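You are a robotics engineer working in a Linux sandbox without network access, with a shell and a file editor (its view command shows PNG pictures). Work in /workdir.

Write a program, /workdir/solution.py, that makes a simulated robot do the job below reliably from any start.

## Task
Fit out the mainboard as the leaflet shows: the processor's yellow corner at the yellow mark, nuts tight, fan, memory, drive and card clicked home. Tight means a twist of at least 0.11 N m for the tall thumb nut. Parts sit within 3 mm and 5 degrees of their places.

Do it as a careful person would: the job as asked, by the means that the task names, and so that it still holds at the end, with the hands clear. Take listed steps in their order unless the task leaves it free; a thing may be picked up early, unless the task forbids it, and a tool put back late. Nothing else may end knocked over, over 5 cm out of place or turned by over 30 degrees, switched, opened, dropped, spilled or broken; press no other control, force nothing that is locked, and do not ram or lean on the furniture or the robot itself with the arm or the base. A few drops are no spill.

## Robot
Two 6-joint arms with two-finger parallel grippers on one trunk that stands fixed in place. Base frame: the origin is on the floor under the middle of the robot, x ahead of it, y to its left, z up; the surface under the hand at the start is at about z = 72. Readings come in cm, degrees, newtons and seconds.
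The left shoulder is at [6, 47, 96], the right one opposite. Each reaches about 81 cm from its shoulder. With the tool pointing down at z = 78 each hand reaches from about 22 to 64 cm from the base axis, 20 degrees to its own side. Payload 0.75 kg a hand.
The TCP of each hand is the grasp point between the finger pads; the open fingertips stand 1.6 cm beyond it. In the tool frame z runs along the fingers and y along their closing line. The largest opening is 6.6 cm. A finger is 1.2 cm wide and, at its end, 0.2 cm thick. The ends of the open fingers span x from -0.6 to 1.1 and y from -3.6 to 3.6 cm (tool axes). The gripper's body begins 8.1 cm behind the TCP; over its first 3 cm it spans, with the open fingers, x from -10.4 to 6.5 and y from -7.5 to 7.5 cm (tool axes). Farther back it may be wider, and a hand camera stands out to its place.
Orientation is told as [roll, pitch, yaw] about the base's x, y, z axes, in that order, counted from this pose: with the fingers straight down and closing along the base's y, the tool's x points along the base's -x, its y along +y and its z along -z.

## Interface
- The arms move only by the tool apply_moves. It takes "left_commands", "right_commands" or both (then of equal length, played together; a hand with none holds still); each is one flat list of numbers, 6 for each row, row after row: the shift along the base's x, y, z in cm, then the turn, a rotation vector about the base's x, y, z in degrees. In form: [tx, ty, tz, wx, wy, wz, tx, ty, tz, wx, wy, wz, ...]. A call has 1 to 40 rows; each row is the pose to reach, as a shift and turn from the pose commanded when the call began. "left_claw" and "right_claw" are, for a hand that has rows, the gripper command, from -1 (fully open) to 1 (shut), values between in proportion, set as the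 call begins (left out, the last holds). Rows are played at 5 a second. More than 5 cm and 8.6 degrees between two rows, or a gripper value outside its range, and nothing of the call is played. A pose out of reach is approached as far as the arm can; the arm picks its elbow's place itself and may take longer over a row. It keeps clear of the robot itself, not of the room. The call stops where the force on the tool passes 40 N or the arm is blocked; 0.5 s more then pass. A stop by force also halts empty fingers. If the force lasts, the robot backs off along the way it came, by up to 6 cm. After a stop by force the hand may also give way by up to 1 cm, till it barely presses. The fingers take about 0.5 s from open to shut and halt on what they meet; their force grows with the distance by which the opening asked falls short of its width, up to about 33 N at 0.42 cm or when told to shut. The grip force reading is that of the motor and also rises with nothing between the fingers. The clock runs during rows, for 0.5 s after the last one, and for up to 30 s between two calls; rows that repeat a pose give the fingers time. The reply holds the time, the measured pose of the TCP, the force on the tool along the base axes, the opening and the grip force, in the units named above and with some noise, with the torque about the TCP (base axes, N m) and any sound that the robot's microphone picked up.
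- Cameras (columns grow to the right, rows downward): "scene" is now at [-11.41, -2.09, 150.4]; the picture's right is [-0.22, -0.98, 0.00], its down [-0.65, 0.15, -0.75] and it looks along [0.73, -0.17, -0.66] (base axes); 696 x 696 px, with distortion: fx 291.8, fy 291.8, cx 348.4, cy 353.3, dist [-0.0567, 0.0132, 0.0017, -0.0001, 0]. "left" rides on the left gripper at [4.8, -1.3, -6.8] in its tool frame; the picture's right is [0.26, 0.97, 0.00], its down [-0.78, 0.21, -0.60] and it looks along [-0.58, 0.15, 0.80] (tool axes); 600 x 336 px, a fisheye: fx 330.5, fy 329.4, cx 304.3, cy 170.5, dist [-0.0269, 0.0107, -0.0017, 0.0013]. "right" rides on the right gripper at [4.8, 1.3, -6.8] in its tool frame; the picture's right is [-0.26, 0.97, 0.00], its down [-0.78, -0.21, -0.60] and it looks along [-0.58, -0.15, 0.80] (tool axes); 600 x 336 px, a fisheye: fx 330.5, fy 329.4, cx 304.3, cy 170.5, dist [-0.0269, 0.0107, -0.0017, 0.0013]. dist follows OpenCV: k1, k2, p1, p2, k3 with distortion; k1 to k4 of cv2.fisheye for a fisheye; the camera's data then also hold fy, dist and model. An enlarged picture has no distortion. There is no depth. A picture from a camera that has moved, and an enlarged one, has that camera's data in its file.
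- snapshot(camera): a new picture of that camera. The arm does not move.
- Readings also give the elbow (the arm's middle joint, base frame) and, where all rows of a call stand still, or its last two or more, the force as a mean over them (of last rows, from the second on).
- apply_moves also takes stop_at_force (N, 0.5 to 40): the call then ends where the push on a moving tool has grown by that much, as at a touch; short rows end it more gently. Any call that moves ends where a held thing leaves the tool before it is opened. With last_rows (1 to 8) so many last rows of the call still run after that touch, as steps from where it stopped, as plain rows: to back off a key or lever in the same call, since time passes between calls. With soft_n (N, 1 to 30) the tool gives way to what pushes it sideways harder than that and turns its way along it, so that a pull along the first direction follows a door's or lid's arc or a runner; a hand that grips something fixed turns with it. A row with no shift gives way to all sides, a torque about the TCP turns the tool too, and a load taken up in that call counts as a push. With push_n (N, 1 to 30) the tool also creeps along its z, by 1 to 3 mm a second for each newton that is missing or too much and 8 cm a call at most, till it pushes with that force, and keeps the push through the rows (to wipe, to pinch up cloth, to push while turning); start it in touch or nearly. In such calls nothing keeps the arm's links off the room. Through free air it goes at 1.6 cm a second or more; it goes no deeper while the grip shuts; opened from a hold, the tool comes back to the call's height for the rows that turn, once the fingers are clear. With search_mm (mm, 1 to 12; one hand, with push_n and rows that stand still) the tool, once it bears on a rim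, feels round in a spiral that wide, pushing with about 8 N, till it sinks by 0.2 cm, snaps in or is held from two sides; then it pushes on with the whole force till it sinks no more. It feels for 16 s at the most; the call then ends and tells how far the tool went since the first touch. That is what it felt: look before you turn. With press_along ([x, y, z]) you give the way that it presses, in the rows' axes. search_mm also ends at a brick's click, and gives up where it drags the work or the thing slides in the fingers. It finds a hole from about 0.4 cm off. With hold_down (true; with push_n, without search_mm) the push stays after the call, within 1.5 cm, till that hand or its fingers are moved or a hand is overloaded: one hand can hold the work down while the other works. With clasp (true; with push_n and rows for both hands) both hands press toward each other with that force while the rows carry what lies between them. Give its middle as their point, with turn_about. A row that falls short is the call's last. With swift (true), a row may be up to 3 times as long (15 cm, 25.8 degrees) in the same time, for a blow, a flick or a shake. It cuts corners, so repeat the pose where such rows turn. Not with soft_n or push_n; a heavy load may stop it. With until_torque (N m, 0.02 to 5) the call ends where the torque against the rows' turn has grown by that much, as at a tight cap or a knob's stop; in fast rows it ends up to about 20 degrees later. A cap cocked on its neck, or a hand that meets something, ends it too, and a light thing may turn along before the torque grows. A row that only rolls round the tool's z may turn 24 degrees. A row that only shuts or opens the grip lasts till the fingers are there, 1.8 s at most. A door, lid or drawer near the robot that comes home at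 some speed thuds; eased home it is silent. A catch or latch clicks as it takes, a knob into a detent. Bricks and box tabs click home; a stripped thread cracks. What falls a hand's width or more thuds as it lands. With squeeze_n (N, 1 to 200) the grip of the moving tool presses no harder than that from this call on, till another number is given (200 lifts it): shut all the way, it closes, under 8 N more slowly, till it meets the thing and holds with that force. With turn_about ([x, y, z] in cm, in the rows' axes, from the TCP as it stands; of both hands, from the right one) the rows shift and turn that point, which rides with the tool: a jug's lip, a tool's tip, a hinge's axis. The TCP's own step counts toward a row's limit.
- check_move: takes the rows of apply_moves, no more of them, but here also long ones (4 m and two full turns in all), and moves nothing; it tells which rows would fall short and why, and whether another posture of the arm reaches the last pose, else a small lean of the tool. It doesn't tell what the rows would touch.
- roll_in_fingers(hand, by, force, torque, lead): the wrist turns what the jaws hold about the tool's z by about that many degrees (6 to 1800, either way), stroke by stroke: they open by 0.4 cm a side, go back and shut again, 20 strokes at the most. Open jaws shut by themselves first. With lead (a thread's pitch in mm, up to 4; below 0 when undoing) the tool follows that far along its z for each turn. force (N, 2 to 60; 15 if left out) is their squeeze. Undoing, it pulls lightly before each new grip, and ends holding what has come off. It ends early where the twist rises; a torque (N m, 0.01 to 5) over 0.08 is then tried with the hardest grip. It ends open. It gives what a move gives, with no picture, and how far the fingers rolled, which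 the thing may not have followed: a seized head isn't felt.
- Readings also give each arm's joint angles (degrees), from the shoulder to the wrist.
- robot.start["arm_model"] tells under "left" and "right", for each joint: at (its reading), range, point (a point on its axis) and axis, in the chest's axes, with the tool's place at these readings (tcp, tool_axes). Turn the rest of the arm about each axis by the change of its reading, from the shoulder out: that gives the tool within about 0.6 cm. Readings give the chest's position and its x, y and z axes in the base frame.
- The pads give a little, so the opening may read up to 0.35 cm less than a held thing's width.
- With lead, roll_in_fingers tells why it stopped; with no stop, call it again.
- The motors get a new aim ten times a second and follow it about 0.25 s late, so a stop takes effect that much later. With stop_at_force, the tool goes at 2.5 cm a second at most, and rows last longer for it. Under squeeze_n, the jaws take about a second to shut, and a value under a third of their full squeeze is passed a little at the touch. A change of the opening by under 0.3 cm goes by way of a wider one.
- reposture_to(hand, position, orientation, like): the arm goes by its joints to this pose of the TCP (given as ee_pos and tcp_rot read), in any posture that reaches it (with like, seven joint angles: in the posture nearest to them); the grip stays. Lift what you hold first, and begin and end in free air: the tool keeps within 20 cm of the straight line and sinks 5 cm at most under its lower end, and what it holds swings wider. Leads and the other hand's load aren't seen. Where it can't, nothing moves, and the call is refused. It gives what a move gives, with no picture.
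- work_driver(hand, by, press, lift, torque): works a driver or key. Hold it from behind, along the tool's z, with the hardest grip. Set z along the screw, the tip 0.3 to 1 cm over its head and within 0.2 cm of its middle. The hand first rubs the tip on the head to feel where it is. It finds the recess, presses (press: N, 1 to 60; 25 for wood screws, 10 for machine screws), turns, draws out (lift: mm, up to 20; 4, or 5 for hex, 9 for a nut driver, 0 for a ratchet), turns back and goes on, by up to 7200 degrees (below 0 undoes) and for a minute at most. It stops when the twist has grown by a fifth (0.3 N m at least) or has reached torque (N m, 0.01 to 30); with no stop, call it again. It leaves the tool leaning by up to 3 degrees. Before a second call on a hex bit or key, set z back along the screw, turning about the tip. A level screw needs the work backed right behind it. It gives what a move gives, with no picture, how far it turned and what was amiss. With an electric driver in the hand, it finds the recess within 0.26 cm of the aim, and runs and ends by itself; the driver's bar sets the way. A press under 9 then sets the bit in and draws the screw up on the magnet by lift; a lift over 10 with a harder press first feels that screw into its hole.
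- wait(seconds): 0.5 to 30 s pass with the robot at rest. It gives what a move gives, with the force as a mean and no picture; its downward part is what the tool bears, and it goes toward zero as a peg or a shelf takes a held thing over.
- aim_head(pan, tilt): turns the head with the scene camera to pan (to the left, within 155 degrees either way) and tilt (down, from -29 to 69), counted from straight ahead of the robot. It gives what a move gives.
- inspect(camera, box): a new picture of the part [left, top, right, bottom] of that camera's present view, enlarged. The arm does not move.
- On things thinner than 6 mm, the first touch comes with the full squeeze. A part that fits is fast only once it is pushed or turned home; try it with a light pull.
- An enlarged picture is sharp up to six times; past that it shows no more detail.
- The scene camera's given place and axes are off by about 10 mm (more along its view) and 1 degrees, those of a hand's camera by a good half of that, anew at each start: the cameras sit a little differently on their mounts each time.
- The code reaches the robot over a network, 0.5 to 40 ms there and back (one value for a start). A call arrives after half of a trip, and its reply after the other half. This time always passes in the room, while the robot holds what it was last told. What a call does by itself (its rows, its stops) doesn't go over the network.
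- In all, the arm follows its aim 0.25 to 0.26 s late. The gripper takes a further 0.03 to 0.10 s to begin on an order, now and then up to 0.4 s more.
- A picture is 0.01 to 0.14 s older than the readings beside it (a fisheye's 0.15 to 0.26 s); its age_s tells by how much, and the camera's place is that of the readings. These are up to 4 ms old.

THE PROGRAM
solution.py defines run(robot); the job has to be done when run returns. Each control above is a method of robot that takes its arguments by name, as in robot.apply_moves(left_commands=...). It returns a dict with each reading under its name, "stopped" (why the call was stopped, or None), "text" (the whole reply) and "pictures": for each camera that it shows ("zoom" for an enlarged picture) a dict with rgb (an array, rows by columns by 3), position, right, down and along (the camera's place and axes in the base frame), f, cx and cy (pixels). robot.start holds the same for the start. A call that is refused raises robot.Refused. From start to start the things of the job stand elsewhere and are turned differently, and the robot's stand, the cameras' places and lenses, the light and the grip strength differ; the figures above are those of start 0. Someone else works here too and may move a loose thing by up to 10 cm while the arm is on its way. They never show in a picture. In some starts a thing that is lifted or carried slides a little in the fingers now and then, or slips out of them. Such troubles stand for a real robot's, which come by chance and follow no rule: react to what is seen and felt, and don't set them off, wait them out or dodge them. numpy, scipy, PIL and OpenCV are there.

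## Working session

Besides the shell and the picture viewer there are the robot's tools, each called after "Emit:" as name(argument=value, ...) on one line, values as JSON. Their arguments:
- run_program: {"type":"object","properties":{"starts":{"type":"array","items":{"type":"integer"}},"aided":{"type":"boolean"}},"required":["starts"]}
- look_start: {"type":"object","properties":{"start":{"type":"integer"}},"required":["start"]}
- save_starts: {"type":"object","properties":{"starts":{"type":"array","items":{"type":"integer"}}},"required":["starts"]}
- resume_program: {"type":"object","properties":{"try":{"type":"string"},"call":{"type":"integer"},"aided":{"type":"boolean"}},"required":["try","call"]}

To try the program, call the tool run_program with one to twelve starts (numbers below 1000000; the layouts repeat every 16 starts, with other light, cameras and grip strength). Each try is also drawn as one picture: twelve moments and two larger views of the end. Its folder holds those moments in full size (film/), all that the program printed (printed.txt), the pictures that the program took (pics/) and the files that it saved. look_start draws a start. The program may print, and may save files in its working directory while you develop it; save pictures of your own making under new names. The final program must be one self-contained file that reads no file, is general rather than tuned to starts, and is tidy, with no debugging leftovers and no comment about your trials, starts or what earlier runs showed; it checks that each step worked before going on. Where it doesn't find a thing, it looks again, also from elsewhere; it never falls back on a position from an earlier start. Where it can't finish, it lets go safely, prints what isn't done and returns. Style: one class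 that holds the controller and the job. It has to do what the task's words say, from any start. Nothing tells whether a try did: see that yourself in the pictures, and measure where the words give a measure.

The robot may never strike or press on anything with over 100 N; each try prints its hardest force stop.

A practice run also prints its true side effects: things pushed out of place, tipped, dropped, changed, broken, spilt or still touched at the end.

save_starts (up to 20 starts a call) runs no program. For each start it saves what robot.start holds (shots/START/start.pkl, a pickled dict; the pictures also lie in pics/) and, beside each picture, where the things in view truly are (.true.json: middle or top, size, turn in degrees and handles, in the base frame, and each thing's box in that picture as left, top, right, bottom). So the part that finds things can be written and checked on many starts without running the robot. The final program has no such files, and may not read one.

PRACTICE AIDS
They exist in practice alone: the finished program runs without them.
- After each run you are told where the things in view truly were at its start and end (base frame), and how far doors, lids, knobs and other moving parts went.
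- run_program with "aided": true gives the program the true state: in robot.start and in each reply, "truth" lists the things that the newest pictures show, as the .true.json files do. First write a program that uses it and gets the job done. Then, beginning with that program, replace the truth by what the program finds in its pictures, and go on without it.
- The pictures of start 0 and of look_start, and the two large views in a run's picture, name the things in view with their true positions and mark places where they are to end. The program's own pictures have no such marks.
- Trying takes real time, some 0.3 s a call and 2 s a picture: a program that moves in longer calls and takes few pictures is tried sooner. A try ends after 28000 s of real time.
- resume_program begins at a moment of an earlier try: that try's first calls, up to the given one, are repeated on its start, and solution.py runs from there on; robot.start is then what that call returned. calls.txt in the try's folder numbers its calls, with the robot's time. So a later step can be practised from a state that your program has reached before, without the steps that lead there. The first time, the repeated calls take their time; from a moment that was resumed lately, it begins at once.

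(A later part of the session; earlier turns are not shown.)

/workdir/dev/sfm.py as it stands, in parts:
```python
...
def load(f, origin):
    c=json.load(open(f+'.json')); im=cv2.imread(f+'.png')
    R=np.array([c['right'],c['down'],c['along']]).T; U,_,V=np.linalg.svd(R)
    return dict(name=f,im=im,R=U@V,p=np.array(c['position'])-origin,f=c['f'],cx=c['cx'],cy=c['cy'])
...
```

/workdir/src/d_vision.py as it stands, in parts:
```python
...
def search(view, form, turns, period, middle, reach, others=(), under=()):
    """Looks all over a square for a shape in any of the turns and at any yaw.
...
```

```bash
cd /workdir; cat src/c_models.py; grep -E "stroke|stance 161|stance 20" runs/047_start63/log.txt | cut -c1-220 | sed -n 1,75p
```

```text
# ---------------------------------------------------------------- the kit (cm; colours are RGB and 1 if matt, 0 if shiny)

GREEN, BLUE, BLACK, GREY = (35, 100, 65, 1), (85, 115, 150, 1), (35, 35, 35, 1), (85, 85, 85, 1)
WHITE, YELLOW, RED, METAL = (215, 212, 205, 1), (230, 175, 25, 1), (150, 35, 35, 1), (170, 170, 170, 0)
BRASS, NAVY, ORANGE, AZURE = (185, 160, 55, 1), (25, 55, 150, 1), (225, 145, 30, 1), (45, 115, 205, 1)
SCARLET, SLATE, ALLOY = (190, 50, 25, 1), (62, 62, 72, 1), (175, 175, 178, 1)

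TABLE, KIT_TOP, BOARD_TOP = 72, 1.2, 3.2
SOCKET, STUDS, CARD_SLOT, DRIVE_PORT = (2.6, 1.4), (3, 3.9), (-6.8, 3), (-8, -6)
MEMORY_SLOTS = (1.6, -6.8), (1.6, -9.2)
PEDESTAL, DRIVE_HOLDER, CARD_HOLDER = (-3.3, 19), (-7.8, -35), (4.25, -24.55)
STICK_HOLDERS = (-10.3, -23.5), (-5.3, -23.5)
CUPS = [(-10.8, 20 + 4.2 * k) for k in range(4)]
HOLDERS = [*CUPS, *STICK_HOLDERS, DRIVE_HOLDER, CARD_HOLDER]
REGIONS = [np.array([-3, y, KIT_TOP]) for y in (0, 29, -29)]
TIP, OPEN = np.array([.36, 0, 1.5]), 6.6


def slot(half_length, half_width, height, lip, groove, colour):
    """A connector along x: two walls whose inner sides slope down to a groove."""
    wall = [(groove, 0), (half_width, 0), (half_width, height), (lip, height), (groove, height - 1.5 * (lip - groove))]
    wall = moved([prism(wall, (-half_length, half_length), colour)], turn=np.c_[Y, Z, X])
    ends = copies([box(0.08, groove, (0, height - 0.05), colour)], [(k * (half_length - 0.08), 0) for k in (1, -1)])
    return wall + moved(wall, turn=180 * Z) + ends


def corner_guides(outer, inner, start, z, colour):
    """Four angle pieces round a square."""
    pair = [box((start, outer), (inner, outer), z, colour), box((inner, outer), (start, inner), z, colour)]
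    return [s for k in range(4) for s in moved(pair, turn=90 * k * Z)]


def square(x, y):
    return [(a * x, b * y) for a in (1, -1) for b in (1, -1)]


def mainboard():
    """The mainboard on its tray; the origin is on the table under its middle."""
    stud = [disc(.355, (0, .96), METAL, 6), disc(.19, (.96, 2.2), METAL)]
    socket = [box(2.2, 2.2, (0, .41), BLACK), *corner_guides(2.2, 1.91, 1, (.41, .68), BLACK)]
    parts = moved(socket + copies(stud, square(*STUDS)), (*SOCKET, 0))
    parts += copies(slot(7, .41, .73, .21, .1, WHITE), MEMORY_SLOTS)
    parts += moved(slot(4.6, .41, .77, .23, .1, NAVY), (*CARD_SLOT, 0), 90 * Z)
    parts += moved(slot(1.09, .54, .76, .35, .22, SCARLET), (*DRIVE_PORT, 0), 90 * Z)
    parts += [prism([(-.65, 4.65), (.56, 4.65), (-.65, 3.44)], (0, .02), YELLOW)]
    parts += moved([disc(1.1, (0, .33), BLACK), disc(1, (.33, .41), METAL)], (-4, 5, 0))
    parts += [box((-4.9, -2.9), (-2.7, .3), (0, .7), METAL), box((.5, 5.5), (-11.3, -10.5), (0, 1), BLACK)]
    for x, y, half in ((-5, 9, .45), (-7.8, 9.8, .35), (-4, -4.5, .4), (-8.2, -3.6, .3), (-7, -9.5, .5)):
        parts += moved([box(half, half, (0, .1), BLACK)], (x, y, 0))
    parts += copies([box(.39, .39, (0, .58), GREY)], [(8.4, -1.9 + 1.25 * k) for k in range(7)])
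    parts += copies([disc(.3, (0, .79), (*BLACK[:3], 0))], [(-.8 + 1.3 * k, 7.9) for k in range(7)])
    parts += copies([disc(.29, (0, .12), METAL)], square(8.9, 10.8))
    for x, height in (((-2.4, -.4), 2.8), ((.5, 2.7), 1.4), ((3.3, 5.3), 2.6), ((5.9, 7.7), 2.8)):
        parts += [box(x, (9.2, 11.4), (0, height), METAL)]
    return [box(10.25, 12.25, (KIT_TOP, 1.9), GREY), box(9.55, 11.45, (BOARD_TOP - .16, BOARD_TOP), GREEN),
            *moved(parts, BOARD_TOP * Z)]


def kit_board():
    """The blue board with its holders, in the mainboard's frame."""
    holders = copies([disc(.89, (0, 1.2), BLACK)], CUPS) + copies([box(1.16, 1.16, (0, 1), BLACK)], [PEDESTAL])
    holders += copies([box(.9, 7.55, (0, .66), BLACK)], STICK_HOLDERS)
    holders += copies([box(.73, 1.66, (0, .66), BLACK)], [DRIVE_HOLDER])
    holders += copies([box(.92, 5.15, (0, .66), BLACK), box((-1.73, -.52), (-5.8, 4.2), (0, 1.15), BLACK)], [CARD_HOLDER])
    return [box((-14.3, 10.7), 39, (KIT_TOP - .01, KIT_TOP), BLUE), *moved(holders, KIT_TOP * Z)]


def processor():
    return [box(1.872, 1.872, (0, .17), (25, 80, 45, 1)), box(1.605, 1.605, (.17, .46), WHITE),
            prism([(-1.555, 1.555), (-.59, 1.555), (-1.555, .59)], (.46, .47), YELLOW)]


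def heatsink():
    plate, fins = .45, 2.42
    return [box(3.7, 4.7, (0, plate), (*ALLOY[:3], 0)), box(2.82, 2.82, (plate, fins), (105, 105, 105, 0)),
            *copies([disc(.29, (plate - .01, plate + .003), (*GREY[:3], 0))], square(*STUDS)),
            *corner_guides(2.82, 2.56, 1.75, (fins, 2.9), BLACK)]


def nut():
    return [disc(.45, (0, 2.5), (115, 100, 35, 1)), disc(.8, (2.5, 3.71), (140, 122, 45, 1)), disc(.71, (3.71, 3.8), BRASS),
            disc(.24, (3.79, 3.803), BLACK)]


def fan():
    frame = square(2.5, 2.28) + square(2.28, 2.5)
    return [prism(frame, (0, 1.5), WHITE), disc(2.36, (1.49, 1.502), (130, 128, 125, 0)),
            disc(.8, (1.49, 1.504), AZURE), *copies([disc(.2, (1.49, 1.503), BLACK)], square(2, 2))]


def stick():
    """A memory stick along x, its label at -x."""
    rib = [box(.195, .365, (2.93, 3.625), (45, 40, 42, 1))]
    return [box(6.65, .08, (0, .78), BLACK), box(6.57, .35, (.78, 3.61), RED), box((-6.16, -3.78), .365, (2.04, 3.625), WHITE),
            *copies(rib, [(-1.98 + .797 * k, 0) for k in range(11)])]


def drive():
    """The drive, its label toward -x."""
    return [box(.2, .9, (0, .78), BLACK), box(.4, 1.3, (.78, 3.6), AZURE), box(.41, 1.09, (1.27, 3.13), WHITE)]


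def card():
    """The graphics card: the origin is under the middle of its contacts, the bracket at +y, the fan toward -x."""
    rotor = [disc(2, (0, .01), (25, 25, 25, 0)), disc(.675, (0, .02), (130, 140, 155, 0))]
    return [box(.08, (-7.08, 7.9), (.65, 6.15), (42, 46, 42, 1)), box(.08, 4.25, (0, .65), (120, 95, 35, 0)),
            box((-1.46, -.08), (-6.6, 5.1), (1.27, 5.92), SLATE), box((-1.215, -.4), (-5.74, 4.12), (5.92, 5.93), ORANGE),
            box((-1.57, .18), (7.9, 8), (.4, 7), METAL), box((-.73, -.08), (6.68, 7.9), (2.79, 4), METAL),
            *moved(rotor, (-1.46, -1.19, 3.5), -90 * Y)]


def fingers(gap):
    """Both fingers, in the tool's frame."""
    tip = [(x, y, 1.5) for x in (-.14, .86) for y in (0, .17)]
    wedge = np.array(tip + [(x, y, -4) for x in (-2.15, 1.94) for y in (.57, 2.66)])
    root = box((-2.3, 1.93), (.61, 2.72), (-8.1, -4), BLACK)[0]
    bulge = place(pose((1.64, 0, -5), -90 * X), disc(1.09, (.61, 2.72), BLACK, 12)[0])
    return [((corners + gap / 2 * Y) * [1, side, 1], BLACK) for side in (1, -1) for corners in (wedge, root, bulge)]


def gripper(gap):
    """The fingers, and the body behind them with its camera and its motor."""
    return fingers(gap) + [box(3.3, 7.5, (-12, -8.1), BLACK), box((3.3, 6.6), 2.7, (-9.5, -6.3), BLACK),
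                           box((-10.6, -3.3), 2.5, (-15, -8.3), BLACK), box(4, 4, (-23, -12), BLACK)]


def surroundings():
    """The table, the bulk of the blue board, and the leaflet and whatever else stands behind it."""
    return [box(90, 90, (-9, 0), WHITE), box((-14.3, 10.7), 39, (0, KIT_TOP), BLUE),
            box((16, 60), 90, (0, 9), WHITE), box((19, 60), 90, (9, 40), WHITE)]


def gripper_points(gap):
    """Points on the outside of a gripper, for collision checks."""
    finger = [(x + k * dx, gap / 2 + y + k * dy, 1.55 - k) for k in (0, .4, .8, 1.3, 2, 3, 4.2, 5.5)
              for x, dx in ((-.2, -.37), (.36, 0), (.92, .2)) for y, dy in ((0, .1), (.2, .45))]
    finger += [(x, gap / 2 + y, z) for x in (-2.3, 2.8) for y in (.6, 2.7) for z in (-5, -8)]
    body = [(x, y, z) for x in (-3.3, 0, 3.3) for y in np.linspace(-7.5, 7.5, 7) for z in (-8.1, -12)]
    body += [(x, y, z) for x in (4, 6.6) for y in (-2.7, 0, 2.7) for z in (-6.3, -9.5)]
    body += [(x, y, z) for x in (-6, -8.2, -10.6) for y in (-2.5, 0, 2.5) for z in (-8.3, -15)]
    body += [(x, y, -23) for x, y in square(4, 4)]
    return np.r_[finger, np.array(finger) * [1, -1, 1], body]
[105 222s] stance 161 left [120  18 204] 5.6 [44. 57. 49.  6. 56.  5.]
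[112 231s] stroke 38 29 twist -0.093 astray [ 0.11 -0.19  0.28] [-0.08  0.08 -0.31] [-0.04 -0.04  0.  ] tilt 0 1.47 33.4 ([50.9, 2.3, 78.8], -122.0)
[116 236s] stroke 38 57 twist -0.049 astray [ 0.09 -0.1   0.07] [-0.02  0.09 -0.1 ] [-0.06 -0.04  0.  ] tilt 0 1.45 33.1 ([50.9, 2.3, 78.8], -149.0)
[120 240s] stroke 38 86 twist -0.045 astray [ 0.05 -0.23  0.21] [-0.06  0.15 -0.24] [-0.05 -0.04  0.  ] tilt 0 1.44 32.5 ([50.9, 2.3, 78.8], -178.0)
[124 244s] stroke 38 114 twist -0.049 astray [ 0.04 -0.17  0.17] [-0.04  0.06 -0.24] [-0.05 -0.04  0.  ] tilt 0 1.44 33.0 ([50.9, 2.3, 78.8], 153.0)
[128 248s] stroke 38 141 twist -0.057 astray [ 0.09 -0.22  0.21] [-0.05  0.11 -0.23] [-0.06 -0.04  0.  ] tilt 0 1.45 32.7 ([50.9, 2.3, 78.8], 124.0)
[133 257s] stroke 322 464 twist 0.024 astray [-0.12  0.2   0.03] [ 0.08 -0.11 -0.11] [-0.05 -0.04  0.  ] tilt 13 1.67 10.8 ([50.9, 2.3, 78.8], 179.0)
[137 266s] stroke 322 787 twist -0.01 astray [0.02 0.04 0.12] [ 0.   -0.11 -0.21] [-0.05 -0.06  0.  ] tilt 13 1.66 10.6 ([50.9, 2.3, 78.7], -152.0)
[141 275s] stroke 322 1109 twist 0.047 astray [-0.07 -0.03  0.21] [ 0.1  -0.07 -0.18] [-0.04 -0.08  0.  ] tilt 13 1.68 11.1 ([50.9, 2.3, 78.6], -123.0)
[145 284s] stroke 322 1432 twist -0.003 astray [ 0.   -0.1   0.29] [ 0.06 -0.06 -0.27] [-0.04 -0.08  0.  ] tilt 13 1.68 10.3 ([50.9, 2.3, 78.6], -92.0)
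[153 300s] stroke 322 1754 twist 0.012 astray [-0.02 -0.13  0.35] [-0.03 -0.01 -0.01] [-0.03 -0.07  0.  ] tilt 13 1.76 10.1 ([50.9, 2.3, 78.5], -66.0)
[157 309s] stroke 322 2077 twist 0.01 astray [-0.04  0.01 -0.08] [-0.03 -0.    0.1 ] [-0.03 -0.06  0.  ] tilt 13 1.78 10.7 ([50.9, 2.3, 78.4], -36.0)
[161 314s] stroke 103 2177 twist -0.033 astray [ 0.01 -0.14 -0.12] [-0.06  0.05  0.21] [-0.03 -0.02  0.  ] tilt 8 1.62 12.4 ([50.9, 2.3, 78.4], -129.0)
[166 320s] stroke 38 2205 twist -0.057 astray [ 0.01 -0.11 -0.04] [-0.06  0.06  0.01] [-0.06 -0.04  0.  ] tilt 0 1.47 32.9 ([50.9, 2.3, 78.4], -155.0)
[170 324s] stroke 38 2232 twist -0.044 astray [-0.11 -0.03 -0.19] [ 0.02 -0.1   0.16] [-0.06 -0.03  0.  ] tilt 0 1.47 32.5 ([50.9, 2.3, 78.4], 180.0)
[174 328s] stroke 38 2259 twist -0.038 astray [-0.12 -0.06 -0.07] [-0.02 -0.07  0.03] [-0.06 -0.03  0.  ] tilt 1 1.46 33.6 ([50.9, 2.3, 78.4], 153.0)
[178 333s] stroke 38 2287 twist -0.029 astray [ 0.01 -0.16  0.22] [-0.03  0.09 -0.26] [-0.05 -0.03  0.  ] tilt 0 1.46 33.4 ([50.9, 2.3, 78.4], 124.0)
[182 337s] stroke 38 2315 twist -0.042 astray [ 0.03 -0.13  0.13] [-0.06  0.1  -0.15] [-0.05 -0.03  0.  ] tilt 0 1.46 32.9 ([50.9, 2.3, 78.4], 95.0)
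[186 341s] stroke 38 2343 twist -0.004 astray [-0.04 -0.09 -0.1 ] [ 0.01 -0.06  0.07] [-0.05 -0.03  0.  ] tilt 0 1.48 33.6 ([50.9, 2.3, 78.4], 67.0)
[190 346s] stroke 38 2370 twist 0.025 astray [-0.04 -0.11  0.05] [-0.01  0.03 -0.04] [-0.06 -0.04  0.  ] tilt 0 1.48 33.2 ([50.9, 2.3, 78.4], 40.0)
[194 350s] stroke 38 2397 twist 0.026 astray [-0.01 -0.12  0.08] [-0.02 -0.05 -0.09] [-0.04 -0.03  0.  ] tilt 0 1.47 32.5 ([50.9, 2.3, 78.4], 26.0)
[198 354s] stroke 38 2424 twist 0.154 astray [ 0.02 -0.11  0.07] [-0.04 -0.   -0.09] [-0.03 -0.02  0.  ] tilt 0 1.48 33.4 ([50.9, 2.3, 78.4], 13.0)
[202 358s] stroke 38 2451 twist 0.167 astray [-0.01 -0.17 -0.  ] [ 0.01 -0.02 -0.  ] [-0.05 -0.02  0.  ] tilt 0 1.46 33.2 ([50.9, 2.3, 78.4], 10.0)
[206 362s] stroke 38 2478 twist 0.148 astray [ 0.09 -0.22  0.25] [-0.05  0.07 -0.17] [-0.02 -0.01  0.  ] tilt 0 1.5 32.9 ([50.9, 2.3, 78.4], 9.0)
[210 367s] stroke 38 2505 twist 0.214 astray [ 0.02 -0.13  0.11] [-0.03 -0.05 -0.06] [-0.03 -0.01  0.  ] tilt 0 1.47 33.0 ([50.9, 2.3, 78.4], 8.0)
[214 371s] stroke 38 2532 twist 0.209 astray [ 0.06 -0.15  0.17] [-0.02  0.04 -0.14] [-0.03 -0.01  0.  ] tilt 0 1.44 33.2 ([51.0, 2.3, 78.4], 7.0)
[218 375s] stroke 38 2559 twist 0.14 astray [ 0.07 -0.22  0.21] [-0.03  0.07 -0.14] [-0.03 -0.01  0.  ] tilt 0 1.46 33.1 ([51.0, 2.4, 78.4], 7.0)
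[222 379s] stroke 38 2586 twist 0.162 astray [-0.01 -0.09 -0.02] [-0.03 -0.07  0.05] [-0.01  0.    0.  ] tilt 0 1.46 32.5 ([51.0, 2.4, 78.4], 6.0)
```

```bash
cd /workdir; grep -E "stroke|stance 161|stance 20" runs/049_start57/log.txt | cut -c1-170 | awk '{print $1,$2,$3,$4,$5,$6,$7,$8,$9,$10,$11,$12,$13,$14,$15,$16}' | grep -v "stroke 322" ; grep -n "3\.[0-9]* - tilt" src_bak_0850/g_handle.py; grep -n "PINCH" src_bak_0850/*.py | head -5; cat src/e_arm.py
```

```text
[138 304s] stance 161 right [225 3 180] 1.8 [44. 50. 60. 2. 66. 1.] 
[144 317s] stroke 38 36 twist -0.017 astray [0.2 0.08 0.18] [-0.14 -0.11 -0.18] [ 0.02
[147 322s] stroke 38 73 twist -0.02 astray [0.03 0.05 0.03] [-0.05 -0.05 -0.05] [ 0.03
[150 326s] stroke 38 109 twist -0.03 astray [-0. -0.07 -0.07] [ 0.07 -0.01 0.07] [
[153 330s] stroke 38 145 twist -0.054 astray [0.1 0.05 0.03] [-0.09 -0.04 -0.05] [ 0.01
[175 387s] stroke 107 2179 twist -0.038 astray [-0.07 -0.02 -0.13] [ 0.07 -0.04 0.11] [
[179 393s] stroke 38 2215 twist -0.01 astray [ 0.08 -0. -0.03] [-0.03 -0.01 0.01] [-0.01
[182 397s] stroke 38 2251 twist -0.054 astray [-0.01 0.01 -0. ] [-0.02 -0. -0.01] [
[185 401s] stroke 38 2288 twist -0.042 astray [ 0.03 0.02 -0.02] [-0.04 -0.02 -0.03] [
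[188 405s] stroke 38 2324 twist 0.005 astray [0.06 0.01 0.01] [-0.05 -0.05 -0.04] [-0.01 -0.
[191 410s] stroke 38 2359 twist 0.157 astray [0.08 0.06 0.01] [-0.07 -0.06 -0.02] [ 0.01
[194 414s] stroke 38 2394 twist 0.082 astray [ 0.01 -0.05 -0.03] [ 0.02 0.01 -0.
[197 418s] stroke 38 2430 twist 0.046 astray [ 0.11 -0.01 -0.04] [-0.03 -0.02 0.02] [
[200 422s] stroke 38 2466 twist 0.055 astray [ 0.2 -0.03 0.1 ] [-0.2 -0.12 -0.11]
[239 486s] stance 161 right [ 0 0 48] 1.3 [38. 42. 77. 2. 61. -8.]
[245 498s] stroke 38 38 twist 0.009 astray [0.22 0.09 0.17] [-0.16 -0.1 -0.2 ] [-0.01
[251 507s] stroke 38 76 twist 0.048 astray [0.31 0.21 0.14] [0. 0.03 0.08] [ 0.01
[254 511s] stroke 38 113 twist 0.03 astray [ 0.08 0.02 -0.02] [-0.05 -0.01 -0. ]
[257 516s] stroke 38 151 twist 0.046 astray [ 0.14 0.07 -0.01] [-0.09 -0.05 0.03] [-0.01
[279 573s] stroke 101 2179 twist -0.056 astray [ 0.08 0.05 -0.03] [-0.07 -0. 0.05] [-0.
[283 579s] stroke 38 2217 twist 0.033 astray [ 0.06 0.05 -0.02] [-0. -0.03 0.07] [-0.01
[286 583s] stroke 38 2255 twist 0.018 astray [ 0.06 -0.02 -0.07] [-0.06 0. 0.06] [-0.01
[289 587s] stroke 38 2292 twist 0.051 astray [ 0.04 0.09 -0.04] [-0.12 -0.08 -0.01] [-0.02
[292 591s] stroke 38 2330 twist 0.036 astray [ 0.09 0.06 -0.02] [-0.06 -0.03 0.01] [-0.01
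[295 596s] stroke 38 2367 twist 0.138 astray [ 0.02 0.04 -0.08] [0.04 0.03 0.09] [-0.01
[298 600s] stroke 38 2405 twist 0.147 astray [0. 0.07 0.05] [-0.05 -0.02 -0.02] [-0.01 0.01
[301 604s] stroke 38 2442 twist 0.177 astray [-0.01 -0.05 -0.04] [-0.01 0.02 0.06] [-0.01 0.01
[304 608s] stroke 38 2479 twist 0.158 astray [0.18 0.16 0.13] [-0.06 -0.03 -0.02] [-0.01 0.01
[307 612s] stroke 38 2516 twist 0.21 astray [0.04 0.07 0. ] [ 0.01 -0.01 0.02]
[350 719s] stance 161 right [ 0 0 60] 2.8 [49. 43. 74. 1. 62. -9.]
[357 738s] stroke 38 38 twist 0.001 astray [0.11 0.12 0.15] [-0.11 -0.13 -0.13] [ 0.01
[360 742s] stroke 38 75 twist -0.031 astray [-0. -0.02 -0.13] [0.06 0.04 0.13] [-0.01 -0.01
[363 747s] stroke 38 112 twist -0.048 astray [0.06 0.03 0.03] [-0.01 -0.04 0.01] [-0.02 -0.01
[366 751s] stroke 38 150 twist -0.048 astray [0.1 0.03 0.04] [-0.05 -0.03 -0.03] [-0. -0.01
[388 808s] stroke 102 2179 twist 0.008 astray [0.1 0.03 0.15] [-0.01 -0.02 -0.15] [-0.01 -0.
[392 814s] stroke 38 2215 twist 0.109 astray [0.25 0.15 0.14] [-0.18 -0.16 -0.14] [-0.02 -0.01
[395 818s] stroke 38 2252 twist 0.088 astray [ 0.11 -0.02 0.06] [-0.05 -0.05 -0.1 ]
[398 823s] stroke 38 2288 twist 0.167 astray [0.1 0.04 0.06] [-0.08 -0.04 -0.06] [-0.05 0.
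[401 827s] stroke 38 2326 twist 0.072 astray [0.1 0. 0.04] [-0.06 -0.05 -0.01] [-0.05 0.01
[404 831s] stroke 38 2362 twist 0.126 astray [0.06 0.1 0. ] [-0.04 -0.01 -0.01] [-0.05
[407 835s] stroke 38 2399 twist 0.111 astray [0.08 0. 0.02] [-0.03 -0.02 -0.03] [-0.06 0.02
[466 962s] stance 161 right [ 0 0 48] 1.2 [42. 34. 92. 2. 54. -3.]
[472 974s] stroke 38 38 twist -0.036 astray [0.16 0.1 0.02] [-0.09 -0.06 -0.02] [ 0.01
[475 978s] stroke 38 75 twist -0.016 astray [0.13 0.07 0.04] [-0.09 -0.06 -0.07] [-0. -0.
[478 983s] stroke 38 113 twist -0.059 astray [0.11 0.11 0.02] [-0.22 -0.12 -0.07] [ 0.01
[481 987s] stroke 38 151 twist -0.038 astray [0.15 0.12 0.07] [-0.1 -0.09 -0.11] [-0. 0.
[506 1048s] stroke 102 2179 twist 0.064 astray [ 0.03 0.02 -0.2 ] [-0.05 0.01 0.2
[510 1054s] stroke 38 2216 twist 0.209 astray [ 0.07 -0.07 -0.04] [ 0.02 -0.01 0.03]
[513 1058s] stroke 38 2254 twist 0.165 astray [ 0.01 -0.01 -0.01] [0.07 0.02 0.06] [-0.01
[516 1062s] stroke 38 2291 twist 0.125 astray [0.17 0.05 0.07] [-0. 0.02 -0.01] [-0.01 -0.
[519 1067s] stroke 38 2329 twist 0.153 astray [ 0.07 0.01 -0.06] [0.1 0.04 0.06] [-0.03
src_bak_0850/e_parts.py:7:NUT_GAP, PINCH, SHORT = 2.3, np.array([.15, 0, 1.15]), 20
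src_bak_0850/g_handle.py:350:            sweep = [place(T, gripper_points(NUT_GAP) - PINCH) for T in poses[k] @ rolls]
src_bak_0850/g_handle.py:353:                return Record(cost=costs[h, k], hand=self.hands[h], pose=poses[k] @ pose(-PINCH), span=span, lean=lean[k])
src_bak_0850/g_handle.py:365:                slopes = np.r_[(lever(T[:3, :3] @ PINCH) @ steps)[:3], [0.03 * np.cross(T[:3, 1], Z) @ steps[3:]]][:held, free]
src_bak_0850/g_handle.py:366:                miss = np.r_[centre - place(T, PINCH), -0.03 * T[2, 1] / DEG][:held]

# ---------------------------------------------------------------- the arms' kinematics

DOWN = np.diag([-1.0, 1.0, -1.0])
JOINTS = [0, 1, 3, 4, 5, 6]


def arm_of(model, chest):
    """An arm's joint axes, ranges and link lengths, from the robot's description of it."""
    points, axes = place(chest, np.array(model['point'])[JOINTS]), unit(np.array(model['axis'])[JOINTS]) @ chest[:3, :3].T
    at, tool = np.array(model['at'])[JOINTS], chest @ pose(model['tcp'], np.transpose(model['tool_axes']))
    upper, fore = points[2] - points[1], points[4] - points[2]
    return Record(shoulder=points[1], sense=np.sign(axes[0, 2]), range=np.array(model['range'])[JOINTS],
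                  upper=np.linalg.norm(upper), fore=np.linalg.norm(fore), hand=np.linalg.norm(tool[:3, 3] - points[4]),
                  crank=np.arccos(unit(upper) @ unit(fore)) / DEG - at[2])


def forward(arm, q):
    """The tool's pose at joint angles q, and the joints' places and axes."""
    s = arm.sense
    links = [(0, s * Z, q[0]), (0, Y, q[1] - arm.crank), (arm.upper, Y, q[2] + arm.crank),
             (0, s * Z, q[3]), (arm.fore, Y, q[4]), (0, s * Z, q[5])]
    T, points, axes = pose(arm.shoulder), [], []
    for length, axis, angle in links:
        T = T @ pose(length * Z, axis * angle)
        points.append(T[:3, 3])
        axes.append(T[:3, :3] @ axis)
    return T @ pose(arm.hand * Z), np.array(points), np.array(axes)


def jacobian(arm, q):
    """The tool's step (cm, degrees) for a degree of each joint."""
    T, points, axes = forward(arm, q)
    return np.r_[np.cross(axes, T[:3, 3] - points).T * DEG, axes.T]


def inverse(arm, T, offsets=0):
    """Joint readings for tool poses (elbow up), and by how many degrees they stay clear of limits, full stretch and the body."""
    wrist = T[..., :3, 3] - arm.hand * T[..., :3, 2] - arm.shoulder
    out, up = np.hypot(wrist[..., 0], wrist[..., 1]), wrist[..., 2]
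    fold = (out ** 2 + up ** 2 - arm.upper ** 2 - arm.fore ** 2) / (2 * arm.upper * arm.fore)
    bend = np.arccos(fold.clip(-1, 1))
    swing = np.arctan2(wrist[..., 1], wrist[..., 0])
    lean = np.arctan2(out, up) - np.arctan2(arm.fore * np.sin(bend), arm.upper + arm.fore * np.cos(bend))
    fore = Rotation.from_euler('ZY', np.stack([swing, lean + bend], -1).reshape(-1, 2)).as_matrix()
    rest = np.swapaxes(fore, 1, 2).reshape(*swing.shape, 3, 3) @ T[..., :3, :3]
    q = np.stack([arm.sense * swing, lean + arm.crank * DEG, bend - arm.crank * DEG,
                  arm.sense * np.arctan2(rest[..., 1, 2], rest[..., 0, 2]), np.arccos(rest[..., 2, 2].clip(-1, 1)),
                  arm.sense * np.arctan2(rest[..., 2, 1], -rest[..., 2, 0])], -1) / DEG - offsets
    room = np.minimum(q - arm.range[:, 0], arm.range[:, 1] - q).min(-1)
    trunk = np.linalg.norm((wrist + arm.shoulder)[..., :2], axis=-1)
    x, y, z = np.moveaxis(T[..., :3, :] @ [-.7, 0, -7, 1] - arm.shoulder, -1, 0)
    beam, column = np.hypot(x, (z + 21).clip(0)), np.hypot(np.hypot(x, y), (z + 14).clip(0))
    room = np.minimum.reduce([room, bend / DEG - 8 - 100 * (fold - 1).clip(0), q[..., 4] - 12, 100 - np.abs(q[..., 3]),
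                              3 * (trunk - 21), 3 * (beam - 19.5), 3 * (column - 18.5)])
    return q, room


def approach(tool):
    """The axes by which a tool comes to a thing: across its closing line, along that line, and up at right angles to it."""
    up = unit(Z - tool[:3, 1] * tool[2, 1])
    return np.c_[np.cross(tool[:3, 1], up), tool[:3, 1], up]
```

```bash
cd /workdir; grep -n "tilt / " src_bak_0850/g_handle.py; python - <<'P'
import pickle,glob,re
seen={}
for d in sorted(glob.glob('runs/*')):
    s=re.search(r'start(\d+)',d)
    try: L=pickle.load(open(d+'/log.pkl','rb'))
    except Exception as e: continue
    import numpy as np
    out=[]
    for side in('left','right'):
        g=[r[side+'_grip_force'] for n,k,r in L if side+'_grip_force' in r and r[side+'_grip_force']>18]
        out.append(round(float(np.median(g)),1) if len(g)>3 else None)
    if any(out): seen[s.group(1) if s else d]=out
print(seen)
P
ls runs/049_start57 | grep -v -E "ov_|view_|state_"; ls runs/049_start57/film
```

```text
345:        poses[:, :3, 3] = thing.pose[:3, 3] + np.outer((3.2 if span > SHORT else 3.05) - tilt / 200, Z)
348:        costs += (lean / 15) ** 2 + np.where(tilt < 20, (tilt / 15) ** 2, np.inf) + 150 / span
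calls.txt
film
film.png
log.pkl
log.txt
pics
printed.txt
solution.py
00_0s.png
01_46s.png
02_88s.png
03_149s.png
04_230s.png
05_328s.png
06_455s.png
07_626s.png
08_845s.png
09_1050s.png
10_1234s.png
11_1419s.pngTraceback (most recent call last):
  File "<stdin>", line 10, in <module>
ValueError: too many values to unpack (expected 3)
```

```bash
cd /workdir; python - <<'P'
import pickle,glob,re
import numpy as np
seen={}
for d in sorted(glob.glob('runs/*')):
    s=re.search(r'start(\d+)',d)
    try: L=pickle.load(open(d+'/log.pkl','rb'))
    except Exception as e: continue
    L=[x for x in L if isinstance(x,tuple) and len(x)==3 and isinstance(x[2],dict)]
    out=[]
    for side in('left','right'):
        g=[r[side+'_grip_force'] for n,k,r in L if side+'_grip_force' in r and r[side+'_grip_force']>18]
        out.append(round(float(np.median(g)),1) if len(g)>3 else None)
    if any(out): seen[s.group(1) if s else d]=out
print(seen)
P
cat dev/t62.py | head -50; cat dev/lib.py | head -40; cat tools/res.sh; cat tools/ed.py
```

```text
{'3': [23.0, None], '33': [33.0, 32.9], '34': [33.0, 33.0], '43': [33.0, 33.0], '32': [33.0, 33.0], '45': [33.0, None], '47': [33.0, None], '49': [32.0, 32.0], '48': [32.8, 33.0], '50': [32.9, 32.9], '60': [None, 26.9], '63': [33.0, None], '35': [23.0, 23.1], '37': [30.0, None], '44': [33.0, 33.0], '79': [33.0, None], '53': [27.0, 27.0], '57': [25.8, 26.0], '61': [33.0, 33.0], '95': [33.0, 33.0]}
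exec(open('/workdir/dev/fake.py').read().split("if __name__")[0])
os.makedirs('/tmp/fake',exist_ok=True); os.chdir('/tmp/fake')
names=sys.argv[1].split(','); rng=np.random.default_rng(1); N=int(sys.argv[3]) if len(sys.argv)>3 else 3
for L in eval(sys.argv[2]):
  f=aided_start(Proxy(Fake(L))); f.say=lambda *a:None
  for t,p in zip(f.things,pickle.load(open(f'/workdir/dev/found_{L}.pkl','rb'))): t.pose=p
  goals=[g for k in f.kinds for g in k.places]
  for t,goal in zip(f.things,goals):
    if t.kind.name in names:
      src=t.pose; out=[]
      for n in range(N):
        s=0 if n%2==0 else rng.uniform(0.1,1); at=src[:2,3]*(1-s)+goal[:2,3]*s+rng.normal(size=2)*1.5
        ly=t.kind.lying or [0*Z]; turn=np.array(ly[rng.integers(len(ly))])
        yaw=rng.uniform(0,360) if t.kind.name in('nut','drive') or t.kind.stands else step_to(src,np.eye(4))[5]*(1-s)+rng.normal()*15
        T=pose(turn=yaw*Z)@pose(turn=turn); T=shifted(T,np.r_[at,12]-place(T,t.form.centre)); t.pose=None
        t.pose=lower_along(t.form,T,-Z,height_map(f.standing(t))); z=place(t.pose,t.form.corners).min(0)[2]
        t0=time.time(); m=f.plan(t,goal)
        out.append(f"({at[0]:.0f},{at[1]:.0f},{z:.1f}) {m.cost:.0f}{m.hand.side[0]}{'' if m.last else 'T'}{'H'*len(m.passes)} {time.time()-t0:.0f}s")
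      print(L,t.kind.name,' | '.join(out),flush=True)
    t.pose=goal; t.done=True
import glob, json, pickle, sys, os, time
PAR = json.load(open('/workdir/dev/par.json')) if os.path.exists('/workdir/dev/par.json') else {}
USED = {}
def P(name, default):
    USED[name] = default
    return PAR.get(name, default)
for _f in sorted(glob.glob('/workdir/src/[a-e]_*.py')): exec(compile(open(_f).read(), _f, 'exec'))
np.set_printoptions(precision=2, suppress=True, linewidth=200)
def load_pic(f):
    c = json.load(open(f+'.json')); c['rgb'] = cv2.imread(f+'.png')[..., ::-1]
    v = view_of(c); v.name = f
    return v
def tool_of(r, h): return pose(r[h+'_ee_pos'], Rotation.from_euler('xyz', r[h+'_tcp_rot'], degrees=True).as_matrix() @ DOWN)
def overlay(view, things, others=(), s=2, gamma=.75, crop=None, count=2500):
    im = cv2.resize((255*(view.rgb[..., ::-1]/255)**gamma).astype(np.uint8), None, fx=s, fy=s, interpolation=cv2.INTER_CUBIC)
    for k, (form, T) in enumerate(things):
        e = outline(view, form, T, [t for j, t in enumerate(things) if j != k]+list(others), count=count)
        for p in e.pixels:
            cv2.circle(im, tuple(int(v) for v in ((p+.5)*s-.5)*16), 12, [(255,0,255),(0,255,255),(0,0,255),(255,255,0)][k % 4], -1, cv2.LINE_AA, 4)
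    if crop is not None: im = im[int(crop[1]*s):int(crop[3]*s), int(crop[0]*s):int(crop[2]*s)]
    return im
def sheet(ims, cols, size=None, out='/workdir/view/m.png'):
    if size: ims = [cv2.resize(i, None, fx=size/max(i.shape[:2]), fy=size/max(i.shape[:2]), interpolation=cv2.INTER_AREA) for i in ims]
    H = max(i.shape[0] for i in ims); W = max(i.shape[1] for i in ims)
    ims = [np.pad(i, ((0, H-i.shape[0]), (0, W-i.shape[1]), (0, 0))) for i in ims]
    while len(ims) % cols: ims.append(ims[0]*0)
    cv2.imwrite(out, np.vstack([np.hstack(ims[i:i+cols]) for i in range(0, len(ims), cols)]))
MOUNT={'left':pose([4.75,-1.257,-6.78],[-31.14,-23.95,72.42]),'right':pose([4.75,1.257,-6.78],[-25.69,-33.34,100.8])}
KIND={'processor':'processor','finned heatsink':'heatsink','tall thumb nut':'nut','white heatsink fan':'fan','red memory stick':'stick','plug-in drive':'drive','graphics card':'card'}
def truth_of(k): return json.load(open(f'/workdir/shots/{k%16}/pics/000_scene.true.json'))['things']
def true_pose(t):
    k=KIND[t['name']]; c=np.array(t['centre'])
    T=pose(c,[0,0,t['yaw']+90])
    return T@pose([.75*(k=='card'),-.52*(k=='card'),-t['size'][2]/2])
def plot(panels, cols, w=300, h=240, out='/workdir/view/m.png'):
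    ims=[]; C=[(200,60,0),(0,0,220),(0,150,0),(150,0,150),(0,140,200),(80,80,80)]
    for title,series in panels:
        im=np.full((h,w,3),255,np.uint8); A=np.concatenate([np.c_[x,y] for x,y in series]); lo,hi=A.min(0),A.max(0)+1e-9
        f=lambda p:(np.array([8,h-16])+(p-lo)/(hi-lo)*[w-16,-(h-34)])
        z=f(np.zeros(2)).astype(int); cv2.line(im,(0,z[1]),(w,z[1]),(200,200,200)); cv2.line(im,(z[0],0),(z[0],h),(200,200,200))
#!/bin/bash
# res.sh run call [pre]
python - "$@" <<'P'
import sys
s=open('/workdir/dev/resume.py').read().replace('RUN',sys.argv[1]).replace('CALL',sys.argv[2]).replace('PRE',sys.argv[3] if len(sys.argv)>3 else 'pass')
open('/workdir/solution.py','w').write(s)
P
def sub(f,a,b,n=1):
    s=open(f).read(); assert s.count(a)>=1,(f,a); open(f,'w').write(s.replace(a,b) if n==0 else s.replace(a,b,n))
A,B,C,D,EA,EP,F,G=['/workdir/src/'+x+'.py' for x in ('a_geo','b_solids','c_models','d_vision','e_arm','e_parts','f_class','g_handle')]
H='/workdir/dev/harness.py'
```

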